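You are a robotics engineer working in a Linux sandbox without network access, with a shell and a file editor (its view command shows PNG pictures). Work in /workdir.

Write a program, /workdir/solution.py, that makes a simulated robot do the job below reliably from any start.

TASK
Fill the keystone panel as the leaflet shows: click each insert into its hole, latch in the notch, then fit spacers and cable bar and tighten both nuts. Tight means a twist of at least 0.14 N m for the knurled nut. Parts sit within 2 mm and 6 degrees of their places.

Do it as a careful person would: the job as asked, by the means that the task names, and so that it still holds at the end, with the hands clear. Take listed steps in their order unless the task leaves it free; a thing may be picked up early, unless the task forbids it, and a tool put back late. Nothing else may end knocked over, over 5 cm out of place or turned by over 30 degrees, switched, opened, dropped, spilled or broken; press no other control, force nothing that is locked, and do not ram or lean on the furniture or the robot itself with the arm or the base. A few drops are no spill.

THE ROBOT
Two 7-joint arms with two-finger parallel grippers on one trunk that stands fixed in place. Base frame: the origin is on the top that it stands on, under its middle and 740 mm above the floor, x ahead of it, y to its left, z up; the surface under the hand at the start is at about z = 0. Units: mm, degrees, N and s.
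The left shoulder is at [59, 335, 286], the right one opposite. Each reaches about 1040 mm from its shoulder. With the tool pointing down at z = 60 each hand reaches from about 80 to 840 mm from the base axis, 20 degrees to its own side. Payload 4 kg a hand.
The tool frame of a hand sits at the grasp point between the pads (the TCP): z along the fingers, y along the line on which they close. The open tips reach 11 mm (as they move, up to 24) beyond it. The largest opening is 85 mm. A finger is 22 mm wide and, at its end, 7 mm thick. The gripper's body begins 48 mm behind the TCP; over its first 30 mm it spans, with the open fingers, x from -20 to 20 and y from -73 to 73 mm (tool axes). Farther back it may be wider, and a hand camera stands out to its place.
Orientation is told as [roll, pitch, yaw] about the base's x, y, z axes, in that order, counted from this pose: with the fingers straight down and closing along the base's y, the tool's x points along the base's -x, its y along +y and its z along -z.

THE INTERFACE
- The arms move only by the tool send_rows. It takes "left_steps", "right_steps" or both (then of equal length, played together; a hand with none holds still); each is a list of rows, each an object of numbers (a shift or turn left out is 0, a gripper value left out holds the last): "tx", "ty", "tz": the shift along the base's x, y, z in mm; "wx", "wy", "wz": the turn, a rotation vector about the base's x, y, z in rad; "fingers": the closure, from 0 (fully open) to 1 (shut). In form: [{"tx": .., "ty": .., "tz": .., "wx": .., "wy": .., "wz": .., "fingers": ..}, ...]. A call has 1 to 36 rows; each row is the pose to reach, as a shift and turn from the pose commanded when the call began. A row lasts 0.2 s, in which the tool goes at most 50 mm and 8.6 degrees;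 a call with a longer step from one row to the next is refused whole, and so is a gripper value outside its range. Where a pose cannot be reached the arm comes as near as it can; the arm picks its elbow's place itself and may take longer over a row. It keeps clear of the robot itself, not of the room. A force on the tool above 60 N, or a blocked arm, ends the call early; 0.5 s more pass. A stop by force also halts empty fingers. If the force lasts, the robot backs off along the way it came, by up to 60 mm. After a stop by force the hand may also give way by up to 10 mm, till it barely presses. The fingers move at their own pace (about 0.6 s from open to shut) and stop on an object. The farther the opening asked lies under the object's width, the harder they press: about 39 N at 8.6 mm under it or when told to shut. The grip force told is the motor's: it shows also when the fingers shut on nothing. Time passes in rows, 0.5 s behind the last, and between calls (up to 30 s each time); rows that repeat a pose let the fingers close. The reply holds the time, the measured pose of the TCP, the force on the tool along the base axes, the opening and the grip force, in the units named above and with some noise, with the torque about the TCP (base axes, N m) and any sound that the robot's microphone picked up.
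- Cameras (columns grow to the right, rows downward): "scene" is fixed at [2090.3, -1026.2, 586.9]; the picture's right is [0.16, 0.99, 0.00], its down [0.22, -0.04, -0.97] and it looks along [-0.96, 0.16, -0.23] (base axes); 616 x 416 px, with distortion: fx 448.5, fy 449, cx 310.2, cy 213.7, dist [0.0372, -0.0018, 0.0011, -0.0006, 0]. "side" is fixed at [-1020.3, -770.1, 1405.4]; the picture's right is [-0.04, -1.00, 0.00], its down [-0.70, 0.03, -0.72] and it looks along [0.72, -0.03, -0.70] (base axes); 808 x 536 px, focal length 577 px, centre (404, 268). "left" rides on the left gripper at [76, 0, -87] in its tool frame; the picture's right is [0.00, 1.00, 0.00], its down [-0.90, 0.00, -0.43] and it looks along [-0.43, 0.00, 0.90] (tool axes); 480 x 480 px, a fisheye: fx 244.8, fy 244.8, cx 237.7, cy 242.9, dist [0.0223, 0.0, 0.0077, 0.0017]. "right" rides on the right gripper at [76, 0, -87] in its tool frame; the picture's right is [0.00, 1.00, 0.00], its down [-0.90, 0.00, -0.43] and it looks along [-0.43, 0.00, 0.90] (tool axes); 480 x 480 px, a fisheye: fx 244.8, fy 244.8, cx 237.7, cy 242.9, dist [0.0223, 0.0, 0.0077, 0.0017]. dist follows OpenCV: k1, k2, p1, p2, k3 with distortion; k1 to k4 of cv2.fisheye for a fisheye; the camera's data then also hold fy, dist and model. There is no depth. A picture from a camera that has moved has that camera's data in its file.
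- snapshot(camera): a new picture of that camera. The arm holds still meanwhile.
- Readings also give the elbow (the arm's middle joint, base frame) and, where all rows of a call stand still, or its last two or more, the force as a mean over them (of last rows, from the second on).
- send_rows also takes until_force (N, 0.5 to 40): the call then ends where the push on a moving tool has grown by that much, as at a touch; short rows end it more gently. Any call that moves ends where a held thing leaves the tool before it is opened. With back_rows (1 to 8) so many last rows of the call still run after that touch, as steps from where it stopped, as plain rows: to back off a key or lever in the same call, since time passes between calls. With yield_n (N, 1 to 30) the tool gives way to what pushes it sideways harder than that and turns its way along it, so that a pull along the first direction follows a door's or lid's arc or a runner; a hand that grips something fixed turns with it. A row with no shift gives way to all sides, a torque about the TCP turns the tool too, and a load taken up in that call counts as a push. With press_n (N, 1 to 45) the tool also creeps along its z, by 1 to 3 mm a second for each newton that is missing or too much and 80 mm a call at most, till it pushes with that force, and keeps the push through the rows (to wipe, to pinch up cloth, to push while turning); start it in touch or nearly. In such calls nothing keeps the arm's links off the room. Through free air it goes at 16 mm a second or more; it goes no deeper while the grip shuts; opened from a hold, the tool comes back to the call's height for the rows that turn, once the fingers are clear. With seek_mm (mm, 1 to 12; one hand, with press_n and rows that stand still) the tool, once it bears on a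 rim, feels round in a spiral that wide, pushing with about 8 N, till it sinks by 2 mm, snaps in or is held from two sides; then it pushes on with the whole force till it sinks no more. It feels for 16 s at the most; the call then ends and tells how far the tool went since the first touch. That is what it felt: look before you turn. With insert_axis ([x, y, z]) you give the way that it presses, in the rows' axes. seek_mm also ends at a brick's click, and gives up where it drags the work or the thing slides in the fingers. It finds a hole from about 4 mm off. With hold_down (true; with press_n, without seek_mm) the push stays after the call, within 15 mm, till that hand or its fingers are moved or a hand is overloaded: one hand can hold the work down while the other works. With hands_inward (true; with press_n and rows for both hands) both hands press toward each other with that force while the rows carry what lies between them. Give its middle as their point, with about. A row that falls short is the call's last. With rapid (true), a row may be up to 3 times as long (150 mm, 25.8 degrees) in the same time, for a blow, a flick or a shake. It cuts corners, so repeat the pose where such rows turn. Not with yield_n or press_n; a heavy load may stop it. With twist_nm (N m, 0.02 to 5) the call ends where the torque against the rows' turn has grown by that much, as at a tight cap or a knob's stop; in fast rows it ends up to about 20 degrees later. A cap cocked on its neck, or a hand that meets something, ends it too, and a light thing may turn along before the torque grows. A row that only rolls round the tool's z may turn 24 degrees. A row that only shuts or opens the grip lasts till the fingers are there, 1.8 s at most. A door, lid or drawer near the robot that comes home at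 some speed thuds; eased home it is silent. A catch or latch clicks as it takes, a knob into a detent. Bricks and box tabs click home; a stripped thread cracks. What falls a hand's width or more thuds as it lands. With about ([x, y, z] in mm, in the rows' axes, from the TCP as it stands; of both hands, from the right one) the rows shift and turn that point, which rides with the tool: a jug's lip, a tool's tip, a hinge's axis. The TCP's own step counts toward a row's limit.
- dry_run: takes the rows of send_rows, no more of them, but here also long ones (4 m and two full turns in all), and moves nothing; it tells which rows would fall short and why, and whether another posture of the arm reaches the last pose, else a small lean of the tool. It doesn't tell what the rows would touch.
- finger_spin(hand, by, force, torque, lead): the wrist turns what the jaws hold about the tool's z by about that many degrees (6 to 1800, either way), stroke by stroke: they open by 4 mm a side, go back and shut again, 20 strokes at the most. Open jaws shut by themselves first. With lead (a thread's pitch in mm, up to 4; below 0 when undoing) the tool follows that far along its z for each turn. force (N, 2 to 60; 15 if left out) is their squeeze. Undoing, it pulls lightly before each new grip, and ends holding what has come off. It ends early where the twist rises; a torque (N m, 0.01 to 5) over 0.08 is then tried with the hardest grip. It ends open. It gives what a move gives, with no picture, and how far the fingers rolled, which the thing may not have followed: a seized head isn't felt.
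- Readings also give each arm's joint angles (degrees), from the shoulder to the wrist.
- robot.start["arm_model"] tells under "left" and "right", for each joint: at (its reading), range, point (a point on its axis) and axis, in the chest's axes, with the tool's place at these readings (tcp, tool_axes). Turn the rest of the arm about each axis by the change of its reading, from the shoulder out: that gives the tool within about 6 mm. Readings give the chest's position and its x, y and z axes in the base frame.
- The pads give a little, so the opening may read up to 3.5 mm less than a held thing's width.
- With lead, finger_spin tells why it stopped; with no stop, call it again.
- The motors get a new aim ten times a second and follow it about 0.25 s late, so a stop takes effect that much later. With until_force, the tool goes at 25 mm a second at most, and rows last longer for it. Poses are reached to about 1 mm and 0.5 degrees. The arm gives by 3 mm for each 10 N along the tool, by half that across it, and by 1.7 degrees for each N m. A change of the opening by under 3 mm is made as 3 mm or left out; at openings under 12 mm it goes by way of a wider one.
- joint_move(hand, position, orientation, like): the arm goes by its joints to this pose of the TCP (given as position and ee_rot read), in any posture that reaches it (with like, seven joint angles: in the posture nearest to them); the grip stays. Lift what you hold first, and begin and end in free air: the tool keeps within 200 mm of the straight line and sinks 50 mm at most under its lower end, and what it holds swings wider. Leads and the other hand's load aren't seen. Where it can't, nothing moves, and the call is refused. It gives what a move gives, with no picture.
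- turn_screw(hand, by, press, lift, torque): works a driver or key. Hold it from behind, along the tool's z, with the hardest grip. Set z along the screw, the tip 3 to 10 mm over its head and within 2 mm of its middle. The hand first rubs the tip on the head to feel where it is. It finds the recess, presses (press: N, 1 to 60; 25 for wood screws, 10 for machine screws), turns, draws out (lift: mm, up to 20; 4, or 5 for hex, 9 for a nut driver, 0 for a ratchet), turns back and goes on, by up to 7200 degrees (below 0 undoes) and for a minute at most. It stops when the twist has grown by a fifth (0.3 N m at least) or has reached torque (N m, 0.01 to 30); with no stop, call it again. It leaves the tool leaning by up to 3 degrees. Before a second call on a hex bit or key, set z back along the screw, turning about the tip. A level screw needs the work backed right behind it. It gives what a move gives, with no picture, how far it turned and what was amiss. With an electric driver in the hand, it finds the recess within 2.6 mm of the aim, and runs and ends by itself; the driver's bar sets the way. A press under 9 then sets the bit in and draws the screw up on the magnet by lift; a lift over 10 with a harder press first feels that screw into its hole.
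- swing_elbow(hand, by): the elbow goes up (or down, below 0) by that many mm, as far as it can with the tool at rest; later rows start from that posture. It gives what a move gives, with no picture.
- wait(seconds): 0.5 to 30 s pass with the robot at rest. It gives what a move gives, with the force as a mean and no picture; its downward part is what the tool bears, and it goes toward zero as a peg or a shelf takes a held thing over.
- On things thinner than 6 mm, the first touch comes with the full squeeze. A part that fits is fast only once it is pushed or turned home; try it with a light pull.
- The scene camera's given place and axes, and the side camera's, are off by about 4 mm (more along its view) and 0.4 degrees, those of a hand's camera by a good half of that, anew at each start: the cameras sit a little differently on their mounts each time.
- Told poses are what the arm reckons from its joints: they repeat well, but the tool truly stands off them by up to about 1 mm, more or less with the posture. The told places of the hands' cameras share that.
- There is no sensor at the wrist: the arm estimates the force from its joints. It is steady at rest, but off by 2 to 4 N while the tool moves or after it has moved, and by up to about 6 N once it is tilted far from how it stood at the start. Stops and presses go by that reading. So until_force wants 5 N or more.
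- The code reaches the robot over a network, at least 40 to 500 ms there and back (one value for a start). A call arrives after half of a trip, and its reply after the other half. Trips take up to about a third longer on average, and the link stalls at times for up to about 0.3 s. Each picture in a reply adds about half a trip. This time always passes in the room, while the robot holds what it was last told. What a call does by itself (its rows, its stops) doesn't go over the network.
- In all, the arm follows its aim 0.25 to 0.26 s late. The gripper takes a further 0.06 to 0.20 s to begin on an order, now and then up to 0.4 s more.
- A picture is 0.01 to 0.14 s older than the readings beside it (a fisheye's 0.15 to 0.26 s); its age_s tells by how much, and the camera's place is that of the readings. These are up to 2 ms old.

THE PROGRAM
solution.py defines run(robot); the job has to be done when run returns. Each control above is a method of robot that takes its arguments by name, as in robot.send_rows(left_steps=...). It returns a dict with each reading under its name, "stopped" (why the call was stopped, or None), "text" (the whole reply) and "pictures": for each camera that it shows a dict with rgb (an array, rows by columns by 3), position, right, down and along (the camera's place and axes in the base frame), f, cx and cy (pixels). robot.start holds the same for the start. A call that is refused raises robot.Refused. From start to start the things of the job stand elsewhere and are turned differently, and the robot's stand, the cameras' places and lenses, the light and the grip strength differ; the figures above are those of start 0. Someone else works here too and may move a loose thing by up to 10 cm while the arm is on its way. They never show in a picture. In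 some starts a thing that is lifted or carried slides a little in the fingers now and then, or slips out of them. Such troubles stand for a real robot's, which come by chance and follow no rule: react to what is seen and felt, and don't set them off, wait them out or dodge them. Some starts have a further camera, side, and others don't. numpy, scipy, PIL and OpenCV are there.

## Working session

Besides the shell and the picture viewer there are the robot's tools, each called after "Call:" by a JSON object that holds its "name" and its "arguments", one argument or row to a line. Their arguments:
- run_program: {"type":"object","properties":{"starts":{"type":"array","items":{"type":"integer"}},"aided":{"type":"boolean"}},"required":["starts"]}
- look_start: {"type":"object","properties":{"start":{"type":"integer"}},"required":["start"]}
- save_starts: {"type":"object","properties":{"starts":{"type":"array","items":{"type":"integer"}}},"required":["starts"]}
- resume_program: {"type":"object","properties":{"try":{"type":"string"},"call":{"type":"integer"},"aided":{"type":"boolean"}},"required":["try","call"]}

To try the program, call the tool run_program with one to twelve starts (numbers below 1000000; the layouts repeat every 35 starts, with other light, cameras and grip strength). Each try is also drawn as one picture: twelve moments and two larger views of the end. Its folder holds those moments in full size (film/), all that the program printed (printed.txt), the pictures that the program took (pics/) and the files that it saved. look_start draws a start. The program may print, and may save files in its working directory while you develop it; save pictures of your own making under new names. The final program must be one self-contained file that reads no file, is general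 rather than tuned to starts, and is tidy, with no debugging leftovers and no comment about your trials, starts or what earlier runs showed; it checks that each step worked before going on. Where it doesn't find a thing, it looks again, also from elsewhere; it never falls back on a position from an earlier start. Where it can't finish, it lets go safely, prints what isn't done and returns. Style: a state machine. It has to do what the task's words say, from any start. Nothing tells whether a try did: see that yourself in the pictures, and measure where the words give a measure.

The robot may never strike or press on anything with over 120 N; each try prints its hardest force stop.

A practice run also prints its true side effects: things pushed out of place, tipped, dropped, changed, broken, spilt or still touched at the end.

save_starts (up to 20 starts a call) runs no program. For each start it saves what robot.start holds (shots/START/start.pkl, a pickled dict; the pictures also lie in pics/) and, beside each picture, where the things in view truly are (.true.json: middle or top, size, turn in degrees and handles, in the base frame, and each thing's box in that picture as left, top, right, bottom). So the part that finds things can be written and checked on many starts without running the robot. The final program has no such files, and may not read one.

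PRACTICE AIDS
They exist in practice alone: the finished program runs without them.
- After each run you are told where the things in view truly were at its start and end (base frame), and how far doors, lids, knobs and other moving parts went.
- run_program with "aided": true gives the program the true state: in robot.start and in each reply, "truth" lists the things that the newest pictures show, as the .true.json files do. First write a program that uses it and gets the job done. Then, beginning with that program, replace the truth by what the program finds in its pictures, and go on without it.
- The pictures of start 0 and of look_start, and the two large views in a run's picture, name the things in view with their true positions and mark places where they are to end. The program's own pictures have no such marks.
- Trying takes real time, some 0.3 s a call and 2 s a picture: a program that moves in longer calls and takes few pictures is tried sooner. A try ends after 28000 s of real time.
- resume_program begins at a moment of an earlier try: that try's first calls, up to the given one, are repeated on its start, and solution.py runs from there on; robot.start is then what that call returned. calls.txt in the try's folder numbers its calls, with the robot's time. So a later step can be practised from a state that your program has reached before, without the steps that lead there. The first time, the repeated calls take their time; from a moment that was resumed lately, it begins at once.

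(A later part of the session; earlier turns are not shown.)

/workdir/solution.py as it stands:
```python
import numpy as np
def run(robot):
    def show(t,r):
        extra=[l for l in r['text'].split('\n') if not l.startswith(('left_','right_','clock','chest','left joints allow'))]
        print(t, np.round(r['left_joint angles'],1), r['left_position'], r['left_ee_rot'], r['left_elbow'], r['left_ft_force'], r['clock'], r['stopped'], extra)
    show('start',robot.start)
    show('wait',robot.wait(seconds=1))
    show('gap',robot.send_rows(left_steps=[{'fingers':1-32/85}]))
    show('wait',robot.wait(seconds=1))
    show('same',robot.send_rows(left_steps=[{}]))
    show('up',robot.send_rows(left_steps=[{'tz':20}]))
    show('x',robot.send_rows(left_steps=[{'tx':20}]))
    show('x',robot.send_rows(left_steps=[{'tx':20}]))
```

```bash
cd /workdir; ls; ls src dev; wc -l src/*; cat build.sh
```

```text
build.sh
dev
pics
runs
shots
solution.py
src
start0
summ.py
summ.txt
dev:
ba.py
base.py
brief.py
cal.pkl
clicks.py
collect.py
conv.py
dbg.py
e1.py
e10.py
e2.py
e3.py
e4.py
e5.py
e6.py
e7.py
e8.py
e9.py
geo.py
load.py
mast.py
mount2.npy
odd.py
parts.pkl
pic.py
show.py
stats.py
t_panel.py
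t_parts.py
t_plan.py
t_survey.py
t_ways.py
tail.py
tri.py

src:
00_geometry.py
10_fixture.py
12_shapes.py
20_camera.py
22_fitting.py
24_panel.py
26_parts.py
28_survey.py
40_arm.py
50_plan.py
60_job.py
   143 src/00_geometry.py
    50 src/10_fixture.py
   171 src/12_shapes.py
   109 src/20_camera.py
    81 src/22_fitting.py
    40 src/24_panel.py
   141 src/26_parts.py
   100 src/28_survey.py
   434 src/40_arm.py
   226 src/50_plan.py
   506 src/60_job.py
  2001 total
#!/bin/bash
# ./build.sh dev -> logging build; ./build.sh -> clean build
cd /workdir
if [ "$1" = dev ]; then cat src/*.py dev/tail.py $2 > solution.py; else cat src/*.py | grep -v '# dev$' > solution.py; fi
python -c "compile(open('solution.py').read(),'s','exec')" && wc -l solution.py
```

```bash
cd /workdir; cat src/00_geometry.py src/10_fixture.py src/40_arm.py
```

```text
"""Fills the keystone panel: eight inserts, two spacers, the cable bar and two knurled nuts.

Units are mm, degrees and N. The panel frame has its origin on the table under the middle of the row
of holes, x along the row from hole 1 to hole 8 and y away from the notches. A hand's stance is
(x, y, z, yaw, tilt): its fingers always close horizontally, and a positive tilt turns its camera upward.
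"""
import itertools
from dataclasses import dataclass, field, replace
from enum import Enum, auto
from functools import cache

import cv2
import numpy as np
from scipy.sparse.csgraph import dijkstra
from scipy.spatial.transform import Rotation


# ---------------------------------------------------------------- geometry

UP = np.array([0.0, 0.0, 1.0])


def wrap(angle):
    return (angle + 180.0) % 360.0 - 180.0


def unit(vectors):
    vectors = np.asarray(vectors, float)
    return vectors / np.maximum(np.linalg.norm(vectors, axis=-1, keepdims=True), 1e-9)


def dot(a, b):
    return np.sum(a * b, axis=-1)


def angle_between(a, b):
    return np.degrees(np.arccos(np.clip(dot(unit(a), unit(b)), -1, 1)))


def heading(vectors):
    return np.degrees(np.arctan2(vectors[..., 1], vectors[..., 0]))


def turn(x=0.0, y=0.0, z=0.0):
    """The rotation about x, then y, then z."""
    return Rotation.from_euler("xyz", [x, y, z], degrees=True).as_matrix()


def grid(*axes):
    """All combinations of the given values, one to a row."""
    return np.stack(np.meshgrid(*axes, indexing="ij"), -1).reshape(-1, len(axes)).astype(float)


class Pose:
    """A rigid placement: the columns of R are its axes and p is its origin."""

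    def __init__(self, R=np.eye(3), p=(0, 0, 0)):
        self.R, self.p = np.asarray(R, float), np.asarray(p, float)

    def __call__(self, points):
        return np.asarray(points, float) @ self.R.T + self.p

    def __matmul__(self, other):
        return Pose(self.R @ other.R, self(other.p))

    @property
    def inverse(self):
        return Pose(self.R.T, -self.R.T @ self.p)

    @property
    def yaw(self):
        return heading(self.R[:, 0])

    def nudged(self, step, pivot=(0, 0, 0)):
        """Shifted by step[:3] and turned about a point of its own by step[3:], both in the outer axes."""
        R = Rotation.from_rotvec(np.radians(step[3:])).as_matrix() @ self.R
        return Pose(R, self(pivot) + step[:3] - R @ pivot)

    def angle_to(self, other):
        return np.degrees(Rotation.from_matrix(self.R @ other.R.T).magnitude())


class Box:
    """A box given by its spans along the axes of a frame."""

    def __init__(self, xs, ys, zs, frame=Pose()):
        low, high = np.sort([xs, ys, zs]).T
        self.pose, self.half = frame @ Pose(p=(low + high) / 2), (high - low) / 2

    def placed(self, frame):
        return Box(*zip(-self.half, self.half), frame @ self.pose)

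    def corners(self):
        return self.pose(grid((-1, 1), (-1, 1), (-1, 1)) * self.half)

    def pieces(self, size):
        """The corners of pieces that are no larger than the size."""
        counts = np.ceil(2 * self.half / size).astype(int)
        cells = grid(*map(range, counts))[:, None] + grid((0, 1), (0, 1), (0, 1))
        return self.pose((2 * cells / counts - 1) * self.half)

    def skin(self, spacing):
        """Points all over the surface."""
        points = grid(*[np.linspace(-1, 1, int(np.ceil(2 * h / spacing)) + 1) for h in self.half])
        return self.pose(points[np.abs(points).max(1) == 1] * self.half)


def pillar(x, y, radius, zs):
    """Boxes that make up an upright cylinder."""
    return [Box((-radius, radius), (-0.27 * radius, 0.27 * radius), zs, Pose(turn(z=yaw), (x, y, 0)))
            for yaw in range(0, 180, 30)]


class Room:
    """Boxes that the hand has to keep clear of."""

    def __init__(self, boxes):
        self.axes = np.array([box.pose.R for box in boxes], np.float32)
        self.middle = np.array([box.pose.p for box in boxes], np.float32)
        self.half = np.array([box.half for box in boxes], np.float32)
        self.span = np.einsum("kij,kj->ki", np.abs(self.axes), self.half)

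    def distance(self, points, limit=30.0):
        """Each point's distance from the nearest box up to the limit, negative inside of one."""
        points = np.asarray(points, np.float32)
        flat = points.reshape(-1, 3)
        result = np.full(len(flat), limit, np.float32)
        low, high = self.middle - self.span - limit, self.middle + self.span + limit
        for k in np.flatnonzero((low < flat.max(0)).all(1) & (high > flat.min(0)).all(1)):
            near = np.flatnonzero(flat[:, 2] < high[k, 2])
            x, y, z = np.abs(self.axes[k].T @ (flat[near] - self.middle[k]).T) - self.half[k][:, None]
            outside = np.sqrt(np.maximum(x, 0) ** 2 + np.maximum(y, 0) ** 2 + np.maximum(z, 0) ** 2)
            result[near] = np.minimum(result[near], outside + np.minimum(np.maximum(np.maximum(x, y), z), 0))
        return result.reshape(points.shape[:-1])

    def hide(self, eye, points):
        """Which of the points are hidden from the eye."""
        starts = np.einsum("kji,kj->ki", self.axes, eye - self.middle)[:, :, None]
        rates = self.axes.transpose(0, 2, 1) @ (points - eye).T.astype(np.float32)
        rates[rates == 0] = 1e-9
        middle, half = -starts / rates, np.abs(self.half[:, :, None] / rates)
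        entry, leaving = (middle - half).max(1), (middle + half).min(1)
        return ((entry < leaving) & (entry < 0.985) & (leaving > 0)).any(0)


# ---------------------------------------------------------------- the work board and what stands round it

BOARD_TOP = 14.0
BOARD_XS, BOARD_YS = (-290, 290), (-38, 162)
PLATE_TOP, FRAME_TOP, STUD_TOP = 16.0, 24.0, 68.0
HOLE_XS = 24.0 * (np.arange(8) - 3.5)
STUD_XS = (-112.0, 112.0)
BAR_REST_TOP = 23.0

MAST = pillar(0, 0, 51, (0, 50)) + [Box((-25, 25), (-25, 25), (50, 92)), Box((-105, 74), (-24, 24), (92, 115)),
                                    Box((-150, 22), (-20, 20), (115, 900))]
PEDESTALS = [box for y in (-330, 330) for box in pillar(60, y, 46, (0, 230))
             + [Box((-5, 60), (y - 35, y + 35), (0, 115)), Box((5, 115), (y - 55, y + 55), (230, 345))]]
ROBOT_BOXES = MAST + PEDESTALS
TABLE = Box((-2000, 2000), (-2000, 2000), (-100, 0))
LEAFLET = Box((-265, 235), (0, 300), (0, 300), Pose(turn(x=-27), (0, 168, 0)))
HOLDER = [Box((-82, 82), (22.8 * side, 29 * side), (0, 24)) for side in (-1, 1)] \
    + [Box((127.5 * side, 134 * side), (-16, 16), (0, 24)) for side in (-1, 1)] \
    + [Box((65.5 * side, 74.5 * side), (116, 156), (0, BAR_REST_TOP)) for side in (-1, 1)]
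PANEL = [Box((-127, 127), (-22, 22), (0, PLATE_TOP)), Box((-100, 100), (-19, 15.2), (0, FRAME_TOP))] \
    + [Box((x - 2.5, x + 2.5), (-2.5, 2.5), (0, STUD_TOP)) for x in STUD_XS]
PEGS = [Box((x - 3, x + 3), (-13, -7), (0, 29)) for x in (190, 245)]
BOARD = Box(BOARD_XS, BOARD_YS, (0, BOARD_TOP))


def fixed_boxes(panel):
    """Everything that stays where it is, in the base frame."""
    return [TABLE] + ROBOT_BOXES + [box.placed(panel) for box in [BOARD, LEAFLET] + HOLDER + PANEL + PEGS]


def ground_height(panel, points):
    """The height of the panel, the board or the table under the points."""
    x, y, _ = np.moveaxis(panel.inverse(points), -1, 0)
    on_board = (BOARD_XS[0] < x) & (x < BOARD_XS[1]) & (BOARD_YS[0] < y) & (y < BOARD_YS[1])
    return np.where((abs(x) < 100) & (abs(y) < 29), FRAME_TOP, BOARD_TOP * on_board)


def scenery(panel):
    """What may be taken for a part in a picture, as pieces with their paints; None stands for any paint."""
    rim = [Box((x - 0.3, x + 0.3), BOARD_YS, (11, BOARD_TOP)) for x in BOARD_XS] \
        + [Box(BOARD_XS, (y - 0.3, y + 0.3), (11, BOARD_TOP)) for y in BOARD_YS]
    gap = [Box((x - 0.3, x + 0.3), BOARD_YS, (0, 11)) for x in BOARD_XS] \
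        + [Box(BOARD_XS, (y - 0.3, y + 0.3), (0, 11)) for y in BOARD_YS]
    sheet = Box((-265, 235), (0, 1), (0, 300), Pose(turn(x=-27), (0, 172, 0)))
    groups = [(HOLDER, ("orange",)), (PANEL + PEGS, ("black", "pale", "metal")), (rim, ("pale", "metal")),
              (gap, ("black",)), ([sheet], None)]
    return [(np.vstack([box.placed(panel).pieces(45) for box in boxes]), paints) for boxes, paints in groups] \
        + [(np.vstack([box.pieces(80) for box in ROBOT_BOXES]), ("black", "pale", "metal"))]


# ---------------------------------------------------------------- the arms

FINGERS_DOWN = np.diag([-1.0, 1.0, -1.0])
UPPER_ARM, FOREARM, HAND_LENGTH = 421.0, 314.0, 309.0
GIVE = 0.3      # mm that the arm yields for each N along the tool
SHOULDERS = {"right": np.array([59.0, -335.0, 286.0]), "left": np.array([59.0, 335.0, 286.0])}
MIRROR = {"right": 1, "left": -1}       # the sense in which the rolling joints count
PARKING = {"right": -70, "left": 45}    # bearings from the shoulders
HAND_BODY = [Box((-38, 38), (-38, 38), (-260, -90)), Box((-48, 48), (-48, 48), (-355, -260)),
             Box((-60, -35), (-25, 25), (-125, -80)), Box((62, 101), (-17, 17), (-122, -84)),
             Box((30, 86), (-47, 47), (-168, -140))]
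HAND_BODY_SKIN = np.vstack([box.skin(max(13, box.half.min() * 0.7)) for box in HAND_BODY])


class Trouble(Exception):
    """A step did not go as planned."""


def tool_axes(stances):
    yaw, tilt = np.radians(stances[..., 3]), np.radians(stances[..., 4])
    ahead = np.stack([-np.cos(yaw), -np.sin(yaw), 0 * yaw], -1)
    across = np.stack([-np.sin(yaw), np.cos(yaw), 0 * yaw], -1)
    cos, sin = np.cos(tilt)[..., None], np.sin(tilt)[..., None]
    return np.stack([cos * ahead + sin * UP, across, sin * ahead - cos * UP], -1)


def tool_pose(stance):
    return Pose(tool_axes(stance), stance[:3])


def stance_of(tool):
    return np.r_[tool.p, heading(tool.R[:, 1]) - 90, np.degrees(np.arctan2(tool.R[2, 0], -tool.R[2, 2]))]


def stances_with(point, places, yaws, tilts):
    """The stances that bring a point of the tool frame to the places."""
    yaws, tilts, _ = np.broadcast_arrays(yaws, tilts, np.asarray(places)[..., 0])
    stances = np.stack([0 * yaws] * 3 + [yaws, tilts], -1).astype(float)
    stances[..., :3] = places - tool_axes(stances) @ point
    return stances


def raised(stance, by):
    return stance + np.multiply.outer(by, [0, 0, 1, 0, 0])


def wrist_of(side, stances):
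    """The wrist's place, counted from the shoulder."""
    return stances[..., :3] - HAND_LENGTH * tool_axes(stances)[..., 2] - SHOULDERS[side]


def winding(side, stances):
    """How far the hand is turned from having its camera on the side away from the shoulder."""
    return wrap(stances[..., 3] - heading(wrist_of(side, stances)) - 180)


class Posture:
    """How an arm stands at some stances with its elbow up."""

    def __init__(self, side, stances):
        self.wrist, axes = wrist_of(side, stances), tool_axes(stances)
        self.length = np.linalg.norm(self.wrist, axis=-1)
        outward = unit(self.wrist * [1, 1, 0])
        slope = np.arcsin(self.wrist[..., 2] / self.length) + np.arccos(
            np.clip((UPPER_ARM ** 2 + self.length ** 2 - FOREARM ** 2) / (2 * UPPER_ARM * self.length), -1, 1))
        self.lean = 90 - np.degrees(slope)
        self.elbow = UPPER_ARM * (np.cos(slope)[..., None] * outward + np.sin(slope)[..., None] * UP)
        self.forearm = unit(self.wrist - self.elbow)
        self.bend, hinge = angle_between(self.forearm, axes[..., 2]), np.cross(self.forearm, axes[..., 2])
        self.forearm_roll = angle_between(hinge, np.cross(UP, outward))
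        self.hand_roll = np.maximum(angle_between(hinge, -axes[..., 1]), np.abs(winding(side, stances)))

    def passable(self, least_lean):
        return (self.length > 258) & (self.length < 722) & (self.lean > least_lean) & (self.bend > 10) & (self.bend < 115)


def strain(side, stances):
    """How awkward the stances are: 0 when easy, infinite when out of reach."""
    arm, total = Posture(side, stances), 0.0
    inward = heading(arm.wrist) * MIRROR[side]
    for value, easy, limit in ((arm.length, 640, 718), (arm.length, 340, 266), (arm.lean, 16, 5), (arm.bend, 90, 112),
                               (arm.bend, 40, 16), (arm.forearm_roll, 60, 120), (arm.hand_roll, 120, 181),
                               (inward, 76, 88), (inward, -100, -150)):
        share = np.maximum((value - easy) / (limit - easy), 0)
        total = total + np.where(share > 1, np.inf, 2 * share ** 2)
    return total


class Hand:
    """Points on a hand with a given opening and load, each with the margin that it needs."""

    def __init__(self, side, gap, load=()):
        fingers = zip(finger_boxes(gap, tip_length(gap - 16)), np.repeat([4, 6, 9, 14], 2), np.repeat([0, 0.5, 3, 6], 2))
        knuckles = np.interp(gap, (0, OPEN_GAP), (63, 75))
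        groups = [(HAND_BODY_SKIN, 8.0), (Box((-20, 20), (-knuckles, knuckles), (-100, -48)).skin(14), 6.0)] \
            + [(box.skin(6), 0.0) for box in load] \
            + [(box.skin(spacing), margin) for box, spacing, margin in fingers]
        self.side, self.points = side, np.vstack([points for points, _ in groups])
        self.margins = np.concatenate([np.full(len(points), margin) for points, margin in groups])

    def clearance(self, room, stances, thinning=1):
        """How far the hand and the forearm stay from the room at each stance, beyond their margins."""
        stances = np.atleast_2d(stances)
        points = self.points[::thinning] @ tool_axes(stances).transpose(0, 2, 1) + stances[:, None, :3]
        arm = Posture(self.side, stances)
        forearm = SHOULDERS[self.side] + arm.wrist - np.multiply.outer([60, 130, 200], arm.forearm)
        return np.minimum((room.distance(points) - self.margins[::thinning]).min(1),
                          room.distance(forearm, 90).min(0) - 60)


def subdivided(stances, shift, angle):
    """The way through the stances in steps of at most that shift and angle, without its start."""
    steps = []
    for a, b in zip(stances, stances[1:]):
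        size = max(np.linalg.norm((b - a)[:3]) / shift, np.linalg.norm((b - a)[3:]) / angle)
        if size > 1e-6:
            steps.extend(np.linspace(a, b, int(np.ceil(size)) + 1)[1:])
    return np.array(steps or [stances[-1]])


def unwound(stances):
    """The same stances, with no jump of a whole turn from one to the next."""
    stances = np.vstack(stances)
    stances[:, 3] = np.unwrap(stances[:, 3], period=360)
    return stances


def courses(side, start, goal, radii):
    """Yields courses between two stances: the straight one, then arcs round the shoulder."""
    share = np.linspace(0, 1, 11)
    straight, hump = start + share[:, None] * (goal - start), np.minimum(1.6 * np.sin(np.pi * share), 1)
    yield straight
    ends = wrist_of(side, straight[[0, -1]])
    bearing = np.radians(np.interp(share, (0, 1), heading(ends)))
    radius = np.interp(share, (0, 1), np.hypot(ends[:, 0], ends[:, 1]))
    for middle_radius, middle_tilt in itertools.product((radius, *radii), (straight[:, 4], 0)):
        arc = straight.copy()
        arc[:, 4] += hump * (middle_tilt - arc[:, 4])
< truncated lines 334-343 >
        return stance
    asides = [stance + np.r_[turn(z=bearing) @ [50, 0, 15], 0, 0] for bearing in range(0, 360, 30)]
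    return max((aside for aside in asides if Posture(hand.side, aside).passable(2)
                and hand.clearance(room, subdivided([stance, aside], 10, 5)).min() > needed), key=headroom, default=stance)


def ways(hand, room, start, goal, wound):
    """Yields clear ways up, across and down between two stances, the lowest first. The wrist never winds past its stop."""
    side, goal = hand.side, goal.copy()
    goal[3] = start[3] + winding(side, goal) - wound + heading(wrist_of(side, goal)) - heading(wrist_of(side, start))
    needed = min(8.0, hand.clearance(room, [start, goal]).min() - 0.5)
    first, last = (doorway(hand, room, stance, needed) for stance in (start, goal))
    from_awkward = not Posture(side, start).passable(2)
    for least_lean, radii in ((2, (290, 380, 480)), (-25, (230, 190))):
        for height, course in itertools.product((0, 85, 105, 125, 150, 190, 250, 330), courses(side, first, last, radii)):
            course = raised(course, np.maximum(height - course[:, 2], 0))
            way = subdivided([start, first, *course, last, goal], 12, 5)
            if Posture(side, way[from_awkward * len(way) // 2:]).passable(least_lean).all() \
                    and hand.clearance(room, course, 5).min() > 8 \
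                    and hand.clearance(room, subdivided(course, 12, 5)).min() > 8 \
                    and hand.clearance(room, way).min() > needed:
                yield way


def polar(side, stance, wound):
    """A stance as the wrist's bearing, radius and height from the shoulder, the winding and the tilt."""
    wrist = wrist_of(side, stance)
    return np.array([heading(wrist), np.hypot(*wrist[:2]), wrist[2], wound, stance[4]])


def from_polar(side, nodes):
    bearing, radius, height, wound, tilt = nodes.T
    wrists = np.c_[radius * np.cos(np.radians(bearing)), radius * np.sin(np.radians(bearing)), height]
    return stances_with(-HAND_LENGTH * UP, SHOULDERS[side] + wrists, bearing + 180 + wound, tilt)


def detours(hand, room, start, goal, wound):
    """Yields clear ways between two stances over a map of places round the shoulder, the shortest first."""
    side, needed = hand.side, min(8.0, hand.clearance(room, [start, goal]).min() - 0.5)
    ends = np.array([polar(side, start, wound), polar(side, goal, winding(side, goal))])
    random, spans = np.random.default_rng(0), np.vstack([ends, ends * [1, 1, 1, 0.5, 0]])
    nodes = random.uniform(spans.min(0) - [15, 0, 0, 25, 10], spans.max(0) + [15, 0, 0, 25, 10], (500, 5))
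    nodes[:, 1:3] = random.uniform((180, 60), (660, 450), (500, 2))
    nodes = np.vstack([ends + [0, 0, 40, 0, 0], ends + [0, -60, 60, 0, 0], ends + [0, 0, 90, 0, 0], nodes])
    stances = from_polar(side, nodes)
    nodes = np.vstack([ends, nodes[Posture(side, stances).passable(-25) & (hand.clearance(room, stances, 3) > 16)][:90]])
    steps = np.abs(nodes[:, None] - nodes) / [1.2, 12, 12, 5, 2.5]
    ease = 1 + np.minimum(strain(side, from_polar(side, nodes)), 4) / 2
    lengths = (np.linalg.norm(steps, axis=-1) + 4) * (ease[:, None] + ease)

    def stretch(a, b):
        return from_polar(side, np.linspace(nodes[a], nodes[b], int(steps[a, b].max()) + 2))

    @cache
    def is_clear(a, b):
        way = stretch(a, b)
        away = np.linalg.norm(way[:, None, :3] - [start[:3], goal[:3]], axis=-1).min(1)
        return np.all(Posture(side, way).passable(-25) | (away < 80)) \
            and all(np.all(hand.clearance(room, way, thinning) > np.minimum(needed + away / 8, 12)) for thinning in (7, 1))

    for _ in range(300):
        path, onward = [0], dijkstra(lengths, indices=1, return_predecessors=True)[1]
        while path[-1] != 1:
            if onward[path[-1]] < 0:
                return
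            path.append(onward[path[-1]])
        edges = list(zip(path, path[1:]))
        blocked = next((edge for edge in edges if not is_clear(*sorted(edge))), None)
        if blocked is None:
            yield np.vstack([stretch(*edge) for edge in edges])
            blocked = max(edges, key=lambda edge: lengths[edge])
        lengths[blocked] = lengths[blocked[::-1]] = np.inf


class Arm:
    """One arm with its gripper and camera."""

    def __init__(self, robot, side):
        self.robot, self.side, self.reply = robot, side, robot.start
        self.mount, self.calibrated, self.load, self.sounds = CAMERA_MOUNT, False, [], ""
        self.camera_offset = told_camera(robot.start["pictures"][side]).p - self.tool(CAMERA_MOUNT.p)

    def reading(self, name):
        return np.asarray(self.reply[f"{self.side}_{name}"], float)

    @property
    def tool(self):
        return Pose(turn(*self.reading("ee_rot")) @ FINGERS_DOWN, self.reading("position"))

    @property
    def stance(self):
        return stance_of(self.tool)

    @property
    def gap(self):
        return float(self.reading("finger_gap"))

    @property
    def push(self):
        return float(self.reading("ft_force")[2])

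    @property
    def hand(self):
        return Hand(self.side, self.gap, self.load)

    @property
    def wound(self):
        """The present winding; the joints tell on which side of half a turn it lies."""
        joints = self.reading("joint angles")
        rolled = (joints[4] + joints[6]) * MIRROR[self.side]
        return rolled + wrap(winding(self.side, self.stance) - rolled)

    @property
    def twisted(self):
        """Whether the shoulder or the wrist has flipped over."""
        joints, bearing = self.reading("joint angles"), heading(wrist_of(self.side, self.stance))
        return abs(wrap(joints[0] - bearing * MIRROR[self.side])) > 75 or joints[5] < 0

    def look(self):
        picture = self.robot.snapshot(camera=self.side)["pictures"][self.side]
        tool = told_camera(picture) @ CAMERA_MOUNT.inverse
        return View(picture, Pose(tool.R, tool.p - self.camera_offset), self.mount, self.gap)

    def rows(self, stances):
        tool = self.tool
        turns = Rotation.from_matrix(tool_axes(stances) @ tool.R.T).as_rotvec()
        for last, this in zip(turns, turns[1:]):
            axis = unit(this)
            this += axis * 2 * np.pi * np.round((last - this) @ axis / (2 * np.pi))
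        return [dict(zip(("tx", "ty", "tz", "wx", "wy", "wz"), map(float, row)))
                for row in np.hstack([stances[:, :3] - tool.p, turns])]

    def note(self, reply):
        """Keeps a reply and tells why its call was stopped, if it was."""
        self.reply = reply
        self.sounds += str(reply.get("heard") or "")
        return reply["stopped"]

    def send(self, rows, **options):
        return self.note(self.robot.send_rows(**{f"{self.side}_steps": rows}, **options))

    def set_gap(self, gap):
        self.send([{"fingers": float(np.clip(1 - gap / OPEN_GAP, 0, 1))}])

    def reaches(self, way):
        """Asks the robot whether the arm can follow the way from where it is."""
        way = subdivided(unwound([self.stance, way]), 120, 20)
        way = way[np.unique(np.linspace(len(way) - 1, 0, 36).round().astype(int))]
        try:
            text = self.robot.dry_run(**{f"{self.side}_steps": self.rows(way)})["text"]
        except self.robot.Refused as refusal:  # dev
            log('dry run refused', refusal)  # dev
            return False  # dev
        except self.robot.Refused:
            return False
        if "short" in text: log('dry', self.side, way[-1].round(), self.reading("joint angles"), text[:260])  # dev
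        return "short" not in text

    def way_to(self, goal, room, onward=(), gap=None):
        """A clear way to the stance that the arm can follow, along with what comes after it, or None."""
        task = Hand(self.side, gap or self.gap, self.load), room, self.stance, goal, self.wound
        options = itertools.chain(itertools.islice(ways(*task), 2), itertools.islice(detours(*task), 2))
        return next((way for way in options if self.reaches(np.vstack([way, *onward]))), None)

    def follow(self, way, room):
        """Goes along a way through free air, the slower the nearer things are, and comes to rest at its end."""
        points = unwound([self.stance, way])
        steps = np.diff(points, axis=0)
        pace = np.clip(self.hand.clearance(room, way, 3) / 20, 0.35, 0.7 if self.load else 1.0)
        effort = np.r_[0, np.cumsum(np.maximum(np.linalg.norm(steps[:, :3], axis=1) / 40,
                                               np.linalg.norm(steps[:, 3:], axis=1) / 7.5) / pace + 1e-9)]
        marks = np.linspace(0, effort[-1], int(np.ceil(effort[-1])) + 1)
        stances = np.column_stack([np.interp(marks, effort, column) for column in points.T])
        for part in np.array_split(np.arange(1, len(marks)), int(np.ceil(len(marks) / 21))):
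            if self.send(self.rows(stances[[part[0] - 1, *part, part[-1]]])):
                raise Trouble(f"the {self.side} arm was stopped: {self.reply['stopped']}")
            lag = np.linalg.norm(self.tool.p - stances[part[-1], :3]), self.tool.angle_to(tool_pose(stances[part[-1]]))
            if lag[0] > 2 or lag[1] > 1: log('lag', np.round(lag, 1), self.reading("joint angles"), self.reply['text'][-200:].replace(chr(10), ' '))  # dev
            if lag[0] > 5 or lag[1] > 3:
                raise Trouble(f"the {self.side} arm fell short of its aim")
            self.raise_elbow()
            if part[-1] < len(marks) - 1 and not self.reaches(stances[part[-1]:]):
                raise Trouble(f"the {self.side} arm cannot go on")

    def raise_elbow(self):
        """Swings the elbow back up where the arm has let it drift aside."""
        sag = Posture(self.side, self.stance).elbow[2] + SHOULDERS[self.side][2] - self.reading("elbow")[2]
        if sag > 30:
            before = self.reading("joint angles")  # dev
            self.note(self.robot.swing_elbow(hand=self.side, by=float(min(sag, 400))))
            log('elbow', round(sag), before.round(), self.reading("joint angles").round(), self.reply['stopped'])  # dev

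    def go(self, goal, room):
        way = self.way_to(goal, room)
        if way is None:
            raise Trouble(f"the {self.side} arm has no clear way")
        self.follow(way, room)

    def slide(self, goal, step=8.0, **options):
        """Goes straight to a stance nearby and tells why it was stopped, if it was."""
        line = unwound([self.stance, goal])
        step = max(step, np.linalg.norm((line[1] - line[0])[:3]) / 35)
        return self.send(self.rows(subdivided(line, step, 4)), **options)

    def lower(self, goal, force=9.0):
        """Goes down to a stance unless it meets something, and tells how far above it the tool stays."""
        idle_push = self.push
        for height, step in ((4, 5), (0, 1.5)):
            while (before := self.stance[2]) > goal[2] + height + 1:
                if not self.slide(raised(goal, height), step, until_force=force):
                    break
                if before - self.stance[2] < 2 or self.push - idle_push > force / 2:
                    return self.stance[2] - goal[2]
        return self.stance[2] - goal[2]

    def lift(self, by):
        if self.slide(raised(self.stance, by)):
            raise Trouble(f"the {self.side} arm was stopped as it rose: {self.reply['stopped']}")

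    def ease(self, idle_push):
        """Takes back the tool's push."""
        for _ in range(6):
            if self.push - idle_push > 5:
                self.send([{"tz": GIVE * (self.push - idle_push - 2)}])

    def aloft(self, bearing, height):
        """A stance at that bearing from the shoulder and that height over it, in which the arm is at ease."""
        place = SHOULDERS[self.side] + turn(z=bearing) @ [450, 0, height]
        return np.r_[place, bearing + 180 + np.clip(self.wound, -110, 110), 0]

    def park(self, room):
        """Swings the arm out to its own side."""
        self.untwist(room)
        self.go(self.aloft(PARKING[self.side], 25), room)

    def untwist(self, room):
        if self.twisted:
            self.straighten(room)

    def straighten(self, room):
        """Goes by the joints, high above the table, into the posture with the elbow up."""
        way = self.way_to(self.aloft(np.clip(heading(wrist_of(self.side, self.stance)), -60, 60), 70), room)
        if way is None:
            self.lift(max(340 - self.stance[2], 10))
        else:
            self.follow(way, room)
        bearing = -15 * MIRROR[self.side]
        goal = self.aloft(bearing, 70)
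        like = [-15, 25, 0, 75, 0, 80, winding(self.side, goal) * MIRROR[self.side]]
        if self.note(self.robot.joint_move(hand=self.side, position=goal[:3].tolist(),
                                           orientation=[0, 0, float(wrap(goal[3]))], like=list(map(float, like)))):
            raise Trouble(f"the {self.side} arm was stopped: {self.reply['stopped']}")
        log('straightened', self.reading("joint angles"))  # dev

    def look_at(self, target, room, screens, distance, slant=0.0, unlike=(), wound=None):
        """Takes a picture of the target, or gives None.

        It is taken from about that distance and that angle to the vertical, from another side than the
        views that it is to be unlike, and with about that winding.
        """
        yaw, tilt, up, aside, far = grid(np.arange(0, 360, 15), (-25, -12, 0, 15, 30, 45), (-2, -16, -30),
                                         (-28, -14, 0, 14, 28), distance * np.array([0.85, 1, 1.2, 1.5, 2])).T
        sights = unit(np.column_stack([np.tan(np.radians(aside)), np.tan(np.radians(up)), np.ones(len(up))]))
        stances = stances_with(self.mount.p, target, yaw, tilt)
        backward = -np.einsum("nij,nj->ni", tool_axes(stances), sights @ self.mount.R.T)
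        stances[:, :3] += backward * far[:, None]
        turning = np.abs(winding(self.side, stances) - (self.wound if wound is None else wound))
        cost = strain(self.side, stances) + ((angle_between(backward, UP) - slant) / 11) ** 2 \
            + 5 * np.abs(np.log(far / distance)) + (np.hypot(up, aside) / 50) ** 2 \
            + turning / (70 if wound is None else 20) + np.abs(tilt - self.stance[4]) / 70
        for view in unlike:
            cost += (np.maximum(50 - angle_between(backward, view.camera.p - target), 0) / 16) ** 2
        cost += 30 * screens.hide(target + 5 * UP, target + backward * far[:, None])
        order, hand, failures = np.argsort(cost)[:np.isfinite(cost).sum()], self.hand, 0
        for batch in np.array_split(order, len(order) // 40 + 1) if len(order) else ():
            for stance in stances[batch][hand.clearance(room, stances[batch], 7) > 14]:
                way = self.way_to(stance, room)
                if way is not None:
                    self.follow(way, room)
                    return self.look()
                failures += 1
                if failures > 12:
                    return None
        return None
```

```bash
cd /workdir; cat src/50_plan.py
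```

```text
# ---------------------------------------------------------------- planning how to take a part and where to put it

FITTED, UPRIGHT, LYING, UPSIDE_DOWN = range(4)      # how many more moves a part needs
TILTS = (-45, -40, -35, -25, -15, -8, 0, 8, 15, 25, 35, 40, 45, 50, 55, 58)
PAD_HALF_WIDTH, GROUND_MARGIN = 11.0, 1.5
TIP_POINT = np.array([0, 0, TIP])


@dataclass
class Move:
    """Taking a part up at one stance and letting it go at another."""
    side: str
    pick: np.ndarray
    held: Pose          # the part in the tool frame
    width: float
    opening: float
    outcome: int
    cost: float
    swing: float = 0.0  # how far the tilt changes on the way
    place: np.ndarray = None
    above_pick: np.ndarray = None
    above_place: np.ndarray = None
    way: np.ndarray = None
    undone: bool = False    # whether the part is on its way back to where it was taken


def closings(kind, pose, step):
    """Yields the yaws at which jaws can close on a part, each with the attitude that they force on it."""
    if kind.is_round:
        level = np.cross(UP, pose.R[:, 2]) if abs(pose.R[2, 2]) < 0.98 else np.array([1.0, 0, 0])
    else:
        level = min(pose.R.T[:2], key=lambda axis: abs(axis[2]))
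    for yaw in heading(level) + np.arange(0, 360, step):
        across = turn(z=yaw)[:, 1]
        own = across @ pose.R
        faces = unit([own * [1, 1, 0], own * UP] if kind.is_round else np.diag(own))
        face = pose.R @ max(faces, key=lambda face: face @ own)
        aligning = unit(np.cross(face, across)) * np.radians(angle_between(face, across))
        yield yaw, Rotation.from_rotvec(aligning).as_matrix() @ pose.R


def swings(kind, yaw, attitude):
    """Yields the changes of tilt after which a held part can be set down, each with how it then rests."""
    ahead, across, _ = -turn(z=yaw).T
    endwise = abs(attitude[:, 2] @ across) > 0.5
    if endwise and kind.is_round:
        yield 0.0, LYING
        return
    axis = attitude[:, 0 if endwise else 2]
    outcomes = [LYING] * 4 if endwise else [UPRIGHT, LYING, UPRIGHT if kind is SPACER_KIND else UPSIDE_DOWN, LYING]
    for quarter, outcome in enumerate(outcomes):
        swing = wrap(np.degrees(np.arctan2(axis @ ahead, axis[2])) - 90 * quarter)
        yield swing, outcome
        if kind is NUT_KIND and outcome == LYING and abs(swing) > 60:
            yield swing - 10 * np.sign(swing), outcome


def width_of(kind, held):
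    """How wide a held part is between the pads."""
    across = np.abs(held.R[1])
    return np.hypot(*across[:2]) * kind.size[0] + across[2] * kind.size[2] if kind.is_round else across @ kind.size


class Planner:
    """Finds the moves that bring one part nearer to its seat."""

    def __init__(self, kind, seat, panel, boxes, arm_costs, thorough=False):
        self.kind, self.seat, self.panel, self.arm_costs, self.thorough = kind, seat, panel, arm_costs, thorough
        self.room, self.hands, self.openings = Room(boxes), {}, {}
        spots = panel(grid(np.arange(-260, 261, 20), (56, 78, 100), [BOARD_TOP]))
        free = Room([box for box in boxes if box.corners()[:, 2].max() > BOARD_TOP + 1]).distance(spots, 45)
        self.spots = spots[free > 25]
        onward = np.min([self.easiest(arm, self.spots + 30 * UP) + self.easiest(arm, seat.p + 40 * UP)
                         for arm in SHOULDERS], axis=0)
        self.spot_costs = ((45 - free[free > 25]) / 14) ** 2 + np.minimum(onward, 8) / 2 \
            + np.linalg.norm(self.spots - seat.p, axis=1) / 120

    def fitting_tilts(self):
        return (0,) if self.kind is NUT_KIND else (0, -7, 7, -13, 13)

    def easiest(self, side, places):
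        """The least strain with which an arm holds a part upright over the places."""
        yaws = heading(places - SHOULDERS[side]) + 180
        return np.min([strain(side, stances_with(np.zeros(3), places, yaws, tilt)) for tilt in self.fitting_tilts()], 0)

    def opening_at(self, side, stance, width, least=0.0):
        """The widest opening with which the hand can come down to the stance and close there, or None."""
        key = (side, *stance.round(1), round(width), round(least))
        if key not in self.openings:
            clear = (gap for gap in max(width, least) + np.array([12, 7]) if self.is_clear(side, stance, gap))
            self.openings[key] = next(clear, None) if self.is_clear(side, stance, width) else None
        return self.openings[key]

    def hand(self, side, gap):
        key = side, round(gap)
        self.hands[key] = self.hands.get(key) or Hand(*key)
        return self.hands[key]

    def is_clear(self, side, stance, gap):
        clearance = self.hand(side, gap).clearance(self.room, raised(stance, np.array([0, 3, 15, 35])))
        return np.all(clearance > [0.5, 1.5, 1.5, 1.5])

    def moves(self, pose, outcomes, sides=SHOULDERS):
        """Yields moves with one of the outcomes for a part with that pose, the best first.

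        Each has a clear way, and leaves the part where a move with a better outcome can follow.
        """
        for move in self.candidates(pose, outcomes, sides):
            tool, top = tool_pose(move.pick), self.kind.box(pose).corners()[:, 2].max()
            move.above_pick = raised(move.pick, max(top - tool(TIP_POINT)[2], 5) + 18)
            move.above_place = raised(move.place, 30 + (self.kind.mouth - self.seat.p[2]) * (move.outcome == FITTED))
            task = (Hand(move.side, move.width, [self.kind.box(move.held)]), self.room, move.above_pick, move.above_place,
                    winding(move.side, move.pick))
            move.way = next(itertools.chain(ways(*task), detours(*task)), None)
            if move.way is None: log('no way', move.side, move.outcome, level=2)  # dev
            if move.way is not None and (move.outcome == FITTED or next(
                    self.moves(tool_pose(move.place) @ move.held, [move.outcome - 1]), None)):
                yield move

    def candidates(self, pose, outcomes, sides):
        if FITTED in outcomes:
            yield from itertools.islice(self.fitting_moves(pose, sides), 8)
        grips = [grip for outcome in set(outcomes) - {FITTED} if self.kind is not BAR_KIND
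                 for grip in itertools.islice(self.grips(pose, outcome, sides), 8)]
        for grip in sorted(grips, key=lambda grip: grip.cost + 5 * grip.outcome):
            yield from self.with_places(grip)[:3]

    def fitting_moves(self, pose, sides=SHOULDERS):
        """Yields the moves that take an upright part to its seat, the best first."""
        kind, axis = self.kind, pose.R[:, 2]
        if (abs(axis[2]) if kind is SPACER_KIND else axis[2]) < np.cos(np.radians(10)):
            return
        pose = about_middle(kind, turn(z=self.seat.yaw if kind.is_round else pose.yaw), pose(kind.middle))
        turns = np.arange(0, 360, 15) if kind.is_round else (0, 180)
        twists = turns if kind.is_round or kind is BAR_KIND else [0]
        own, twist, tilt = grid(turns, twists, self.fitting_tilts()).T
        tips = np.multiply.outer(np.maximum(kind.tips, ground_height(self.panel, pose.p) + GROUND_MARGIN - pose.p[2])
                                 + PAD_HALF_WIDTH * np.abs(np.sin(np.radians(tilt))), UP)
        picks = stances_with(TIP_POINT, pose(tips), pose.yaw + own, tilt)
        places = stances_with(TIP_POINT, self.seat(tips), self.seat.yaw + own + twist, tilt)
        costs = np.array([strain(side, picks) + strain(side, places) + self.arm_costs[side]
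                          + np.abs(winding(side, picks) - winding(side, places)) / 90 + (tilt / 8) ** 2
                          + np.abs(winding(side, places)) / 180 for side in SHOULDERS])
        for side, k, cost in by_cost(costs, sides):
            opening = self.opening_at(side, picks[k], kind.size[1])
            if opening and self.opening_at(side, places[k], kind.size[1]):
                spun = Pose(turn(z=-twist[k]))
                yield Move(side, picks[k], tool_pose(picks[k]).inverse @ pose @ spun, kind.size[1], opening, FITTED,
                           cost, place=places[k])

    def grips(self, pose, outcome, sides=SHOULDERS):
        """Yields the ways to take a part so that it can be set down with that outcome, roughly the best first."""
        kind, middle = self.kind, pose(self.kind.middle)
        step, tilts, count = (7.5, range(-45, 59, 5), 2500) if self.thorough else (15, TILTS, 200)
        options = [(attitude, yaw, tilt, swing, pose.angle_to(Pose(attitude)))
                   for yaw, attitude in closings(kind, pose, step)
                   for swing, result in swings(kind, yaw, attitude) if result == outcome
                   for tilt in tilts if TILTS[0] - 1 <= tilt + swing <= TILTS[-1] + 1]
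        if not options:
            return
        yaw, tilt, swing, skew = np.array([option[1:] for option in options]).T
        stances = stances_with(TIP_POINT - 5 * UP, middle, yaw, tilt)
        costs = np.array([strain(side, stances) + self.arm_costs[side] + (skew / 9) ** 2
                          + (tilt / 60) ** 2 + ((tilt + swing) / 60) ** 2 for side in SHOULDERS])
        for side, k, cost in itertools.islice(by_cost(costs, sides), count):
            aligned = about_middle(kind, options[k][0], middle)
            span = 2 * np.abs((pose(kind.shape.points) - middle) @ turn(z=yaw[k])[:, 1]).max()
            width = width_of(kind, tool_pose(stances[k]).inverse @ aligned)
            for pick, hold in self.finger_places(side, aligned, stances[k], swing[k], width, max(span - 3, width)):
                opening = self.opening_at(side, pick, width, span - 3)
                if opening:
                    yield Move(side, pick, tool_pose(pick).inverse @ aligned, width, opening, outcome,
                               cost + 8 * max(0.55 - hold, 0), swing[k])
                    break

    def finger_places(self, side, pose, stance, swing, width, span):
        """The best few stances of that yaw and tilt, each with the share of a part that the pads cover."""
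        kind, axes, middle, hand = self.kind, tool_axes(stance), pose(self.kind.middle), self.hand(side, span + 7)
        if hand.clearance(self.room, stance, 9) < -16:
            return []
        core = (pose(kind.core()) - middle) @ axes
        tips = grid(np.arange(-12, 12.1, 1.5), [0], np.arange(-10, 20, 0.75))
        later = tool_axes(stance + [0, 0, 0, 0, swing])
        hold = np.mean((np.abs(core[:, 0] - tips[:, None, 0]) < PAD_HALF_WIDTH - 1) & (core[:, 2] < tips[:, None, 2]), 1)
        room_later = tips @ later[2] - PAD_HALF_WIDTH * abs(later[2, 0]) + drop(kind, later @ axes.T @ pose.R)
        tips, hold = (values[(hold > 0.2) & (room_later > GROUND_MARGIN)] for values in (tips, hold))
        if not len(tips):
            return []
        edges = [(x, y, 0) for x in (-11, -4, 4, 11) for y in (width / 2, span / 2 + 10.5)] \
            + [(x, y, z) for x in (-11, 11) for y in (width / 2, span / 2 + 17) for z in (-9, -15, -22)]
        edges = np.vstack([edges, np.multiply(edges, (1, -1, 1))])
        clear = self.room.distance(middle + (tips[:, None] + edges) @ axes.T, 4).min(1)
        stances = stances_with(TIP_POINT, middle + tips @ axes.T, *stance[3:])
        order = np.argsort(-hold * (1 + 0.08 * clear - 0.005 * np.abs(tips[:, 0])))
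        order = order[((clear > GROUND_MARGIN) & np.isfinite(strain(side, stances)))[order]]
        if self.thorough and len(order):
            order = order[::len(order) // 24 + 1]
            order = order[hand.clearance(self.room, stances[order], 2) > 1]
        return [(stances[k], hold[k]) for k in order[::len(order) // 3 + 1]]

    def with_places(self, grip):
        """The grip with places on the board from which the part can go on, the best first."""
        side, tilt, moves = grip.side, grip.pick[4] + grip.swing, []
        height = drop(self.kind, tool_axes(np.array([0, 0, 0, 0, tilt])) @ grip.held.R)
        for yaw in self.panel.yaw + np.arange(0, 360, 15):
            places = stances_with(grip.held(self.kind.middle), self.spots + height * UP, yaw, tilt)
            costs = self.spot_costs + strain(side, places) + np.abs(winding(side, places) - winding(side, grip.pick)) / 150
            clear = (k for k in np.argsort(costs)[:8] if np.isfinite(costs[k])
                     and self.opening_at(side, places[k], grip.width) == grip.width + 12)
            for k in itertools.islice(clear, 1):
                pose = tool_pose(places[k]) @ grip.held
                onward = next(self.fitting_moves(pose) if grip.outcome == UPRIGHT else self.grips(pose, grip.outcome - 1),
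                              None)
                if onward:
                    moves.append(replace(grip, place=places[k], cost=grip.cost + costs[k] + onward.cost))
        return sorted(moves, key=lambda move: move.cost)


def by_cost(costs, sides):
    """Yields side, index and cost for the finite costs of those sides; they come in one row for each arm."""
    costs = np.where([[side in sides] for side in SHOULDERS], costs, np.inf)
    for flat in np.argsort(costs, axis=None)[:np.isfinite(costs).sum()]:
        row, k = divmod(flat, costs.shape[1])
        yield list(SHOULDERS)[row], k, costs[row, k]
```

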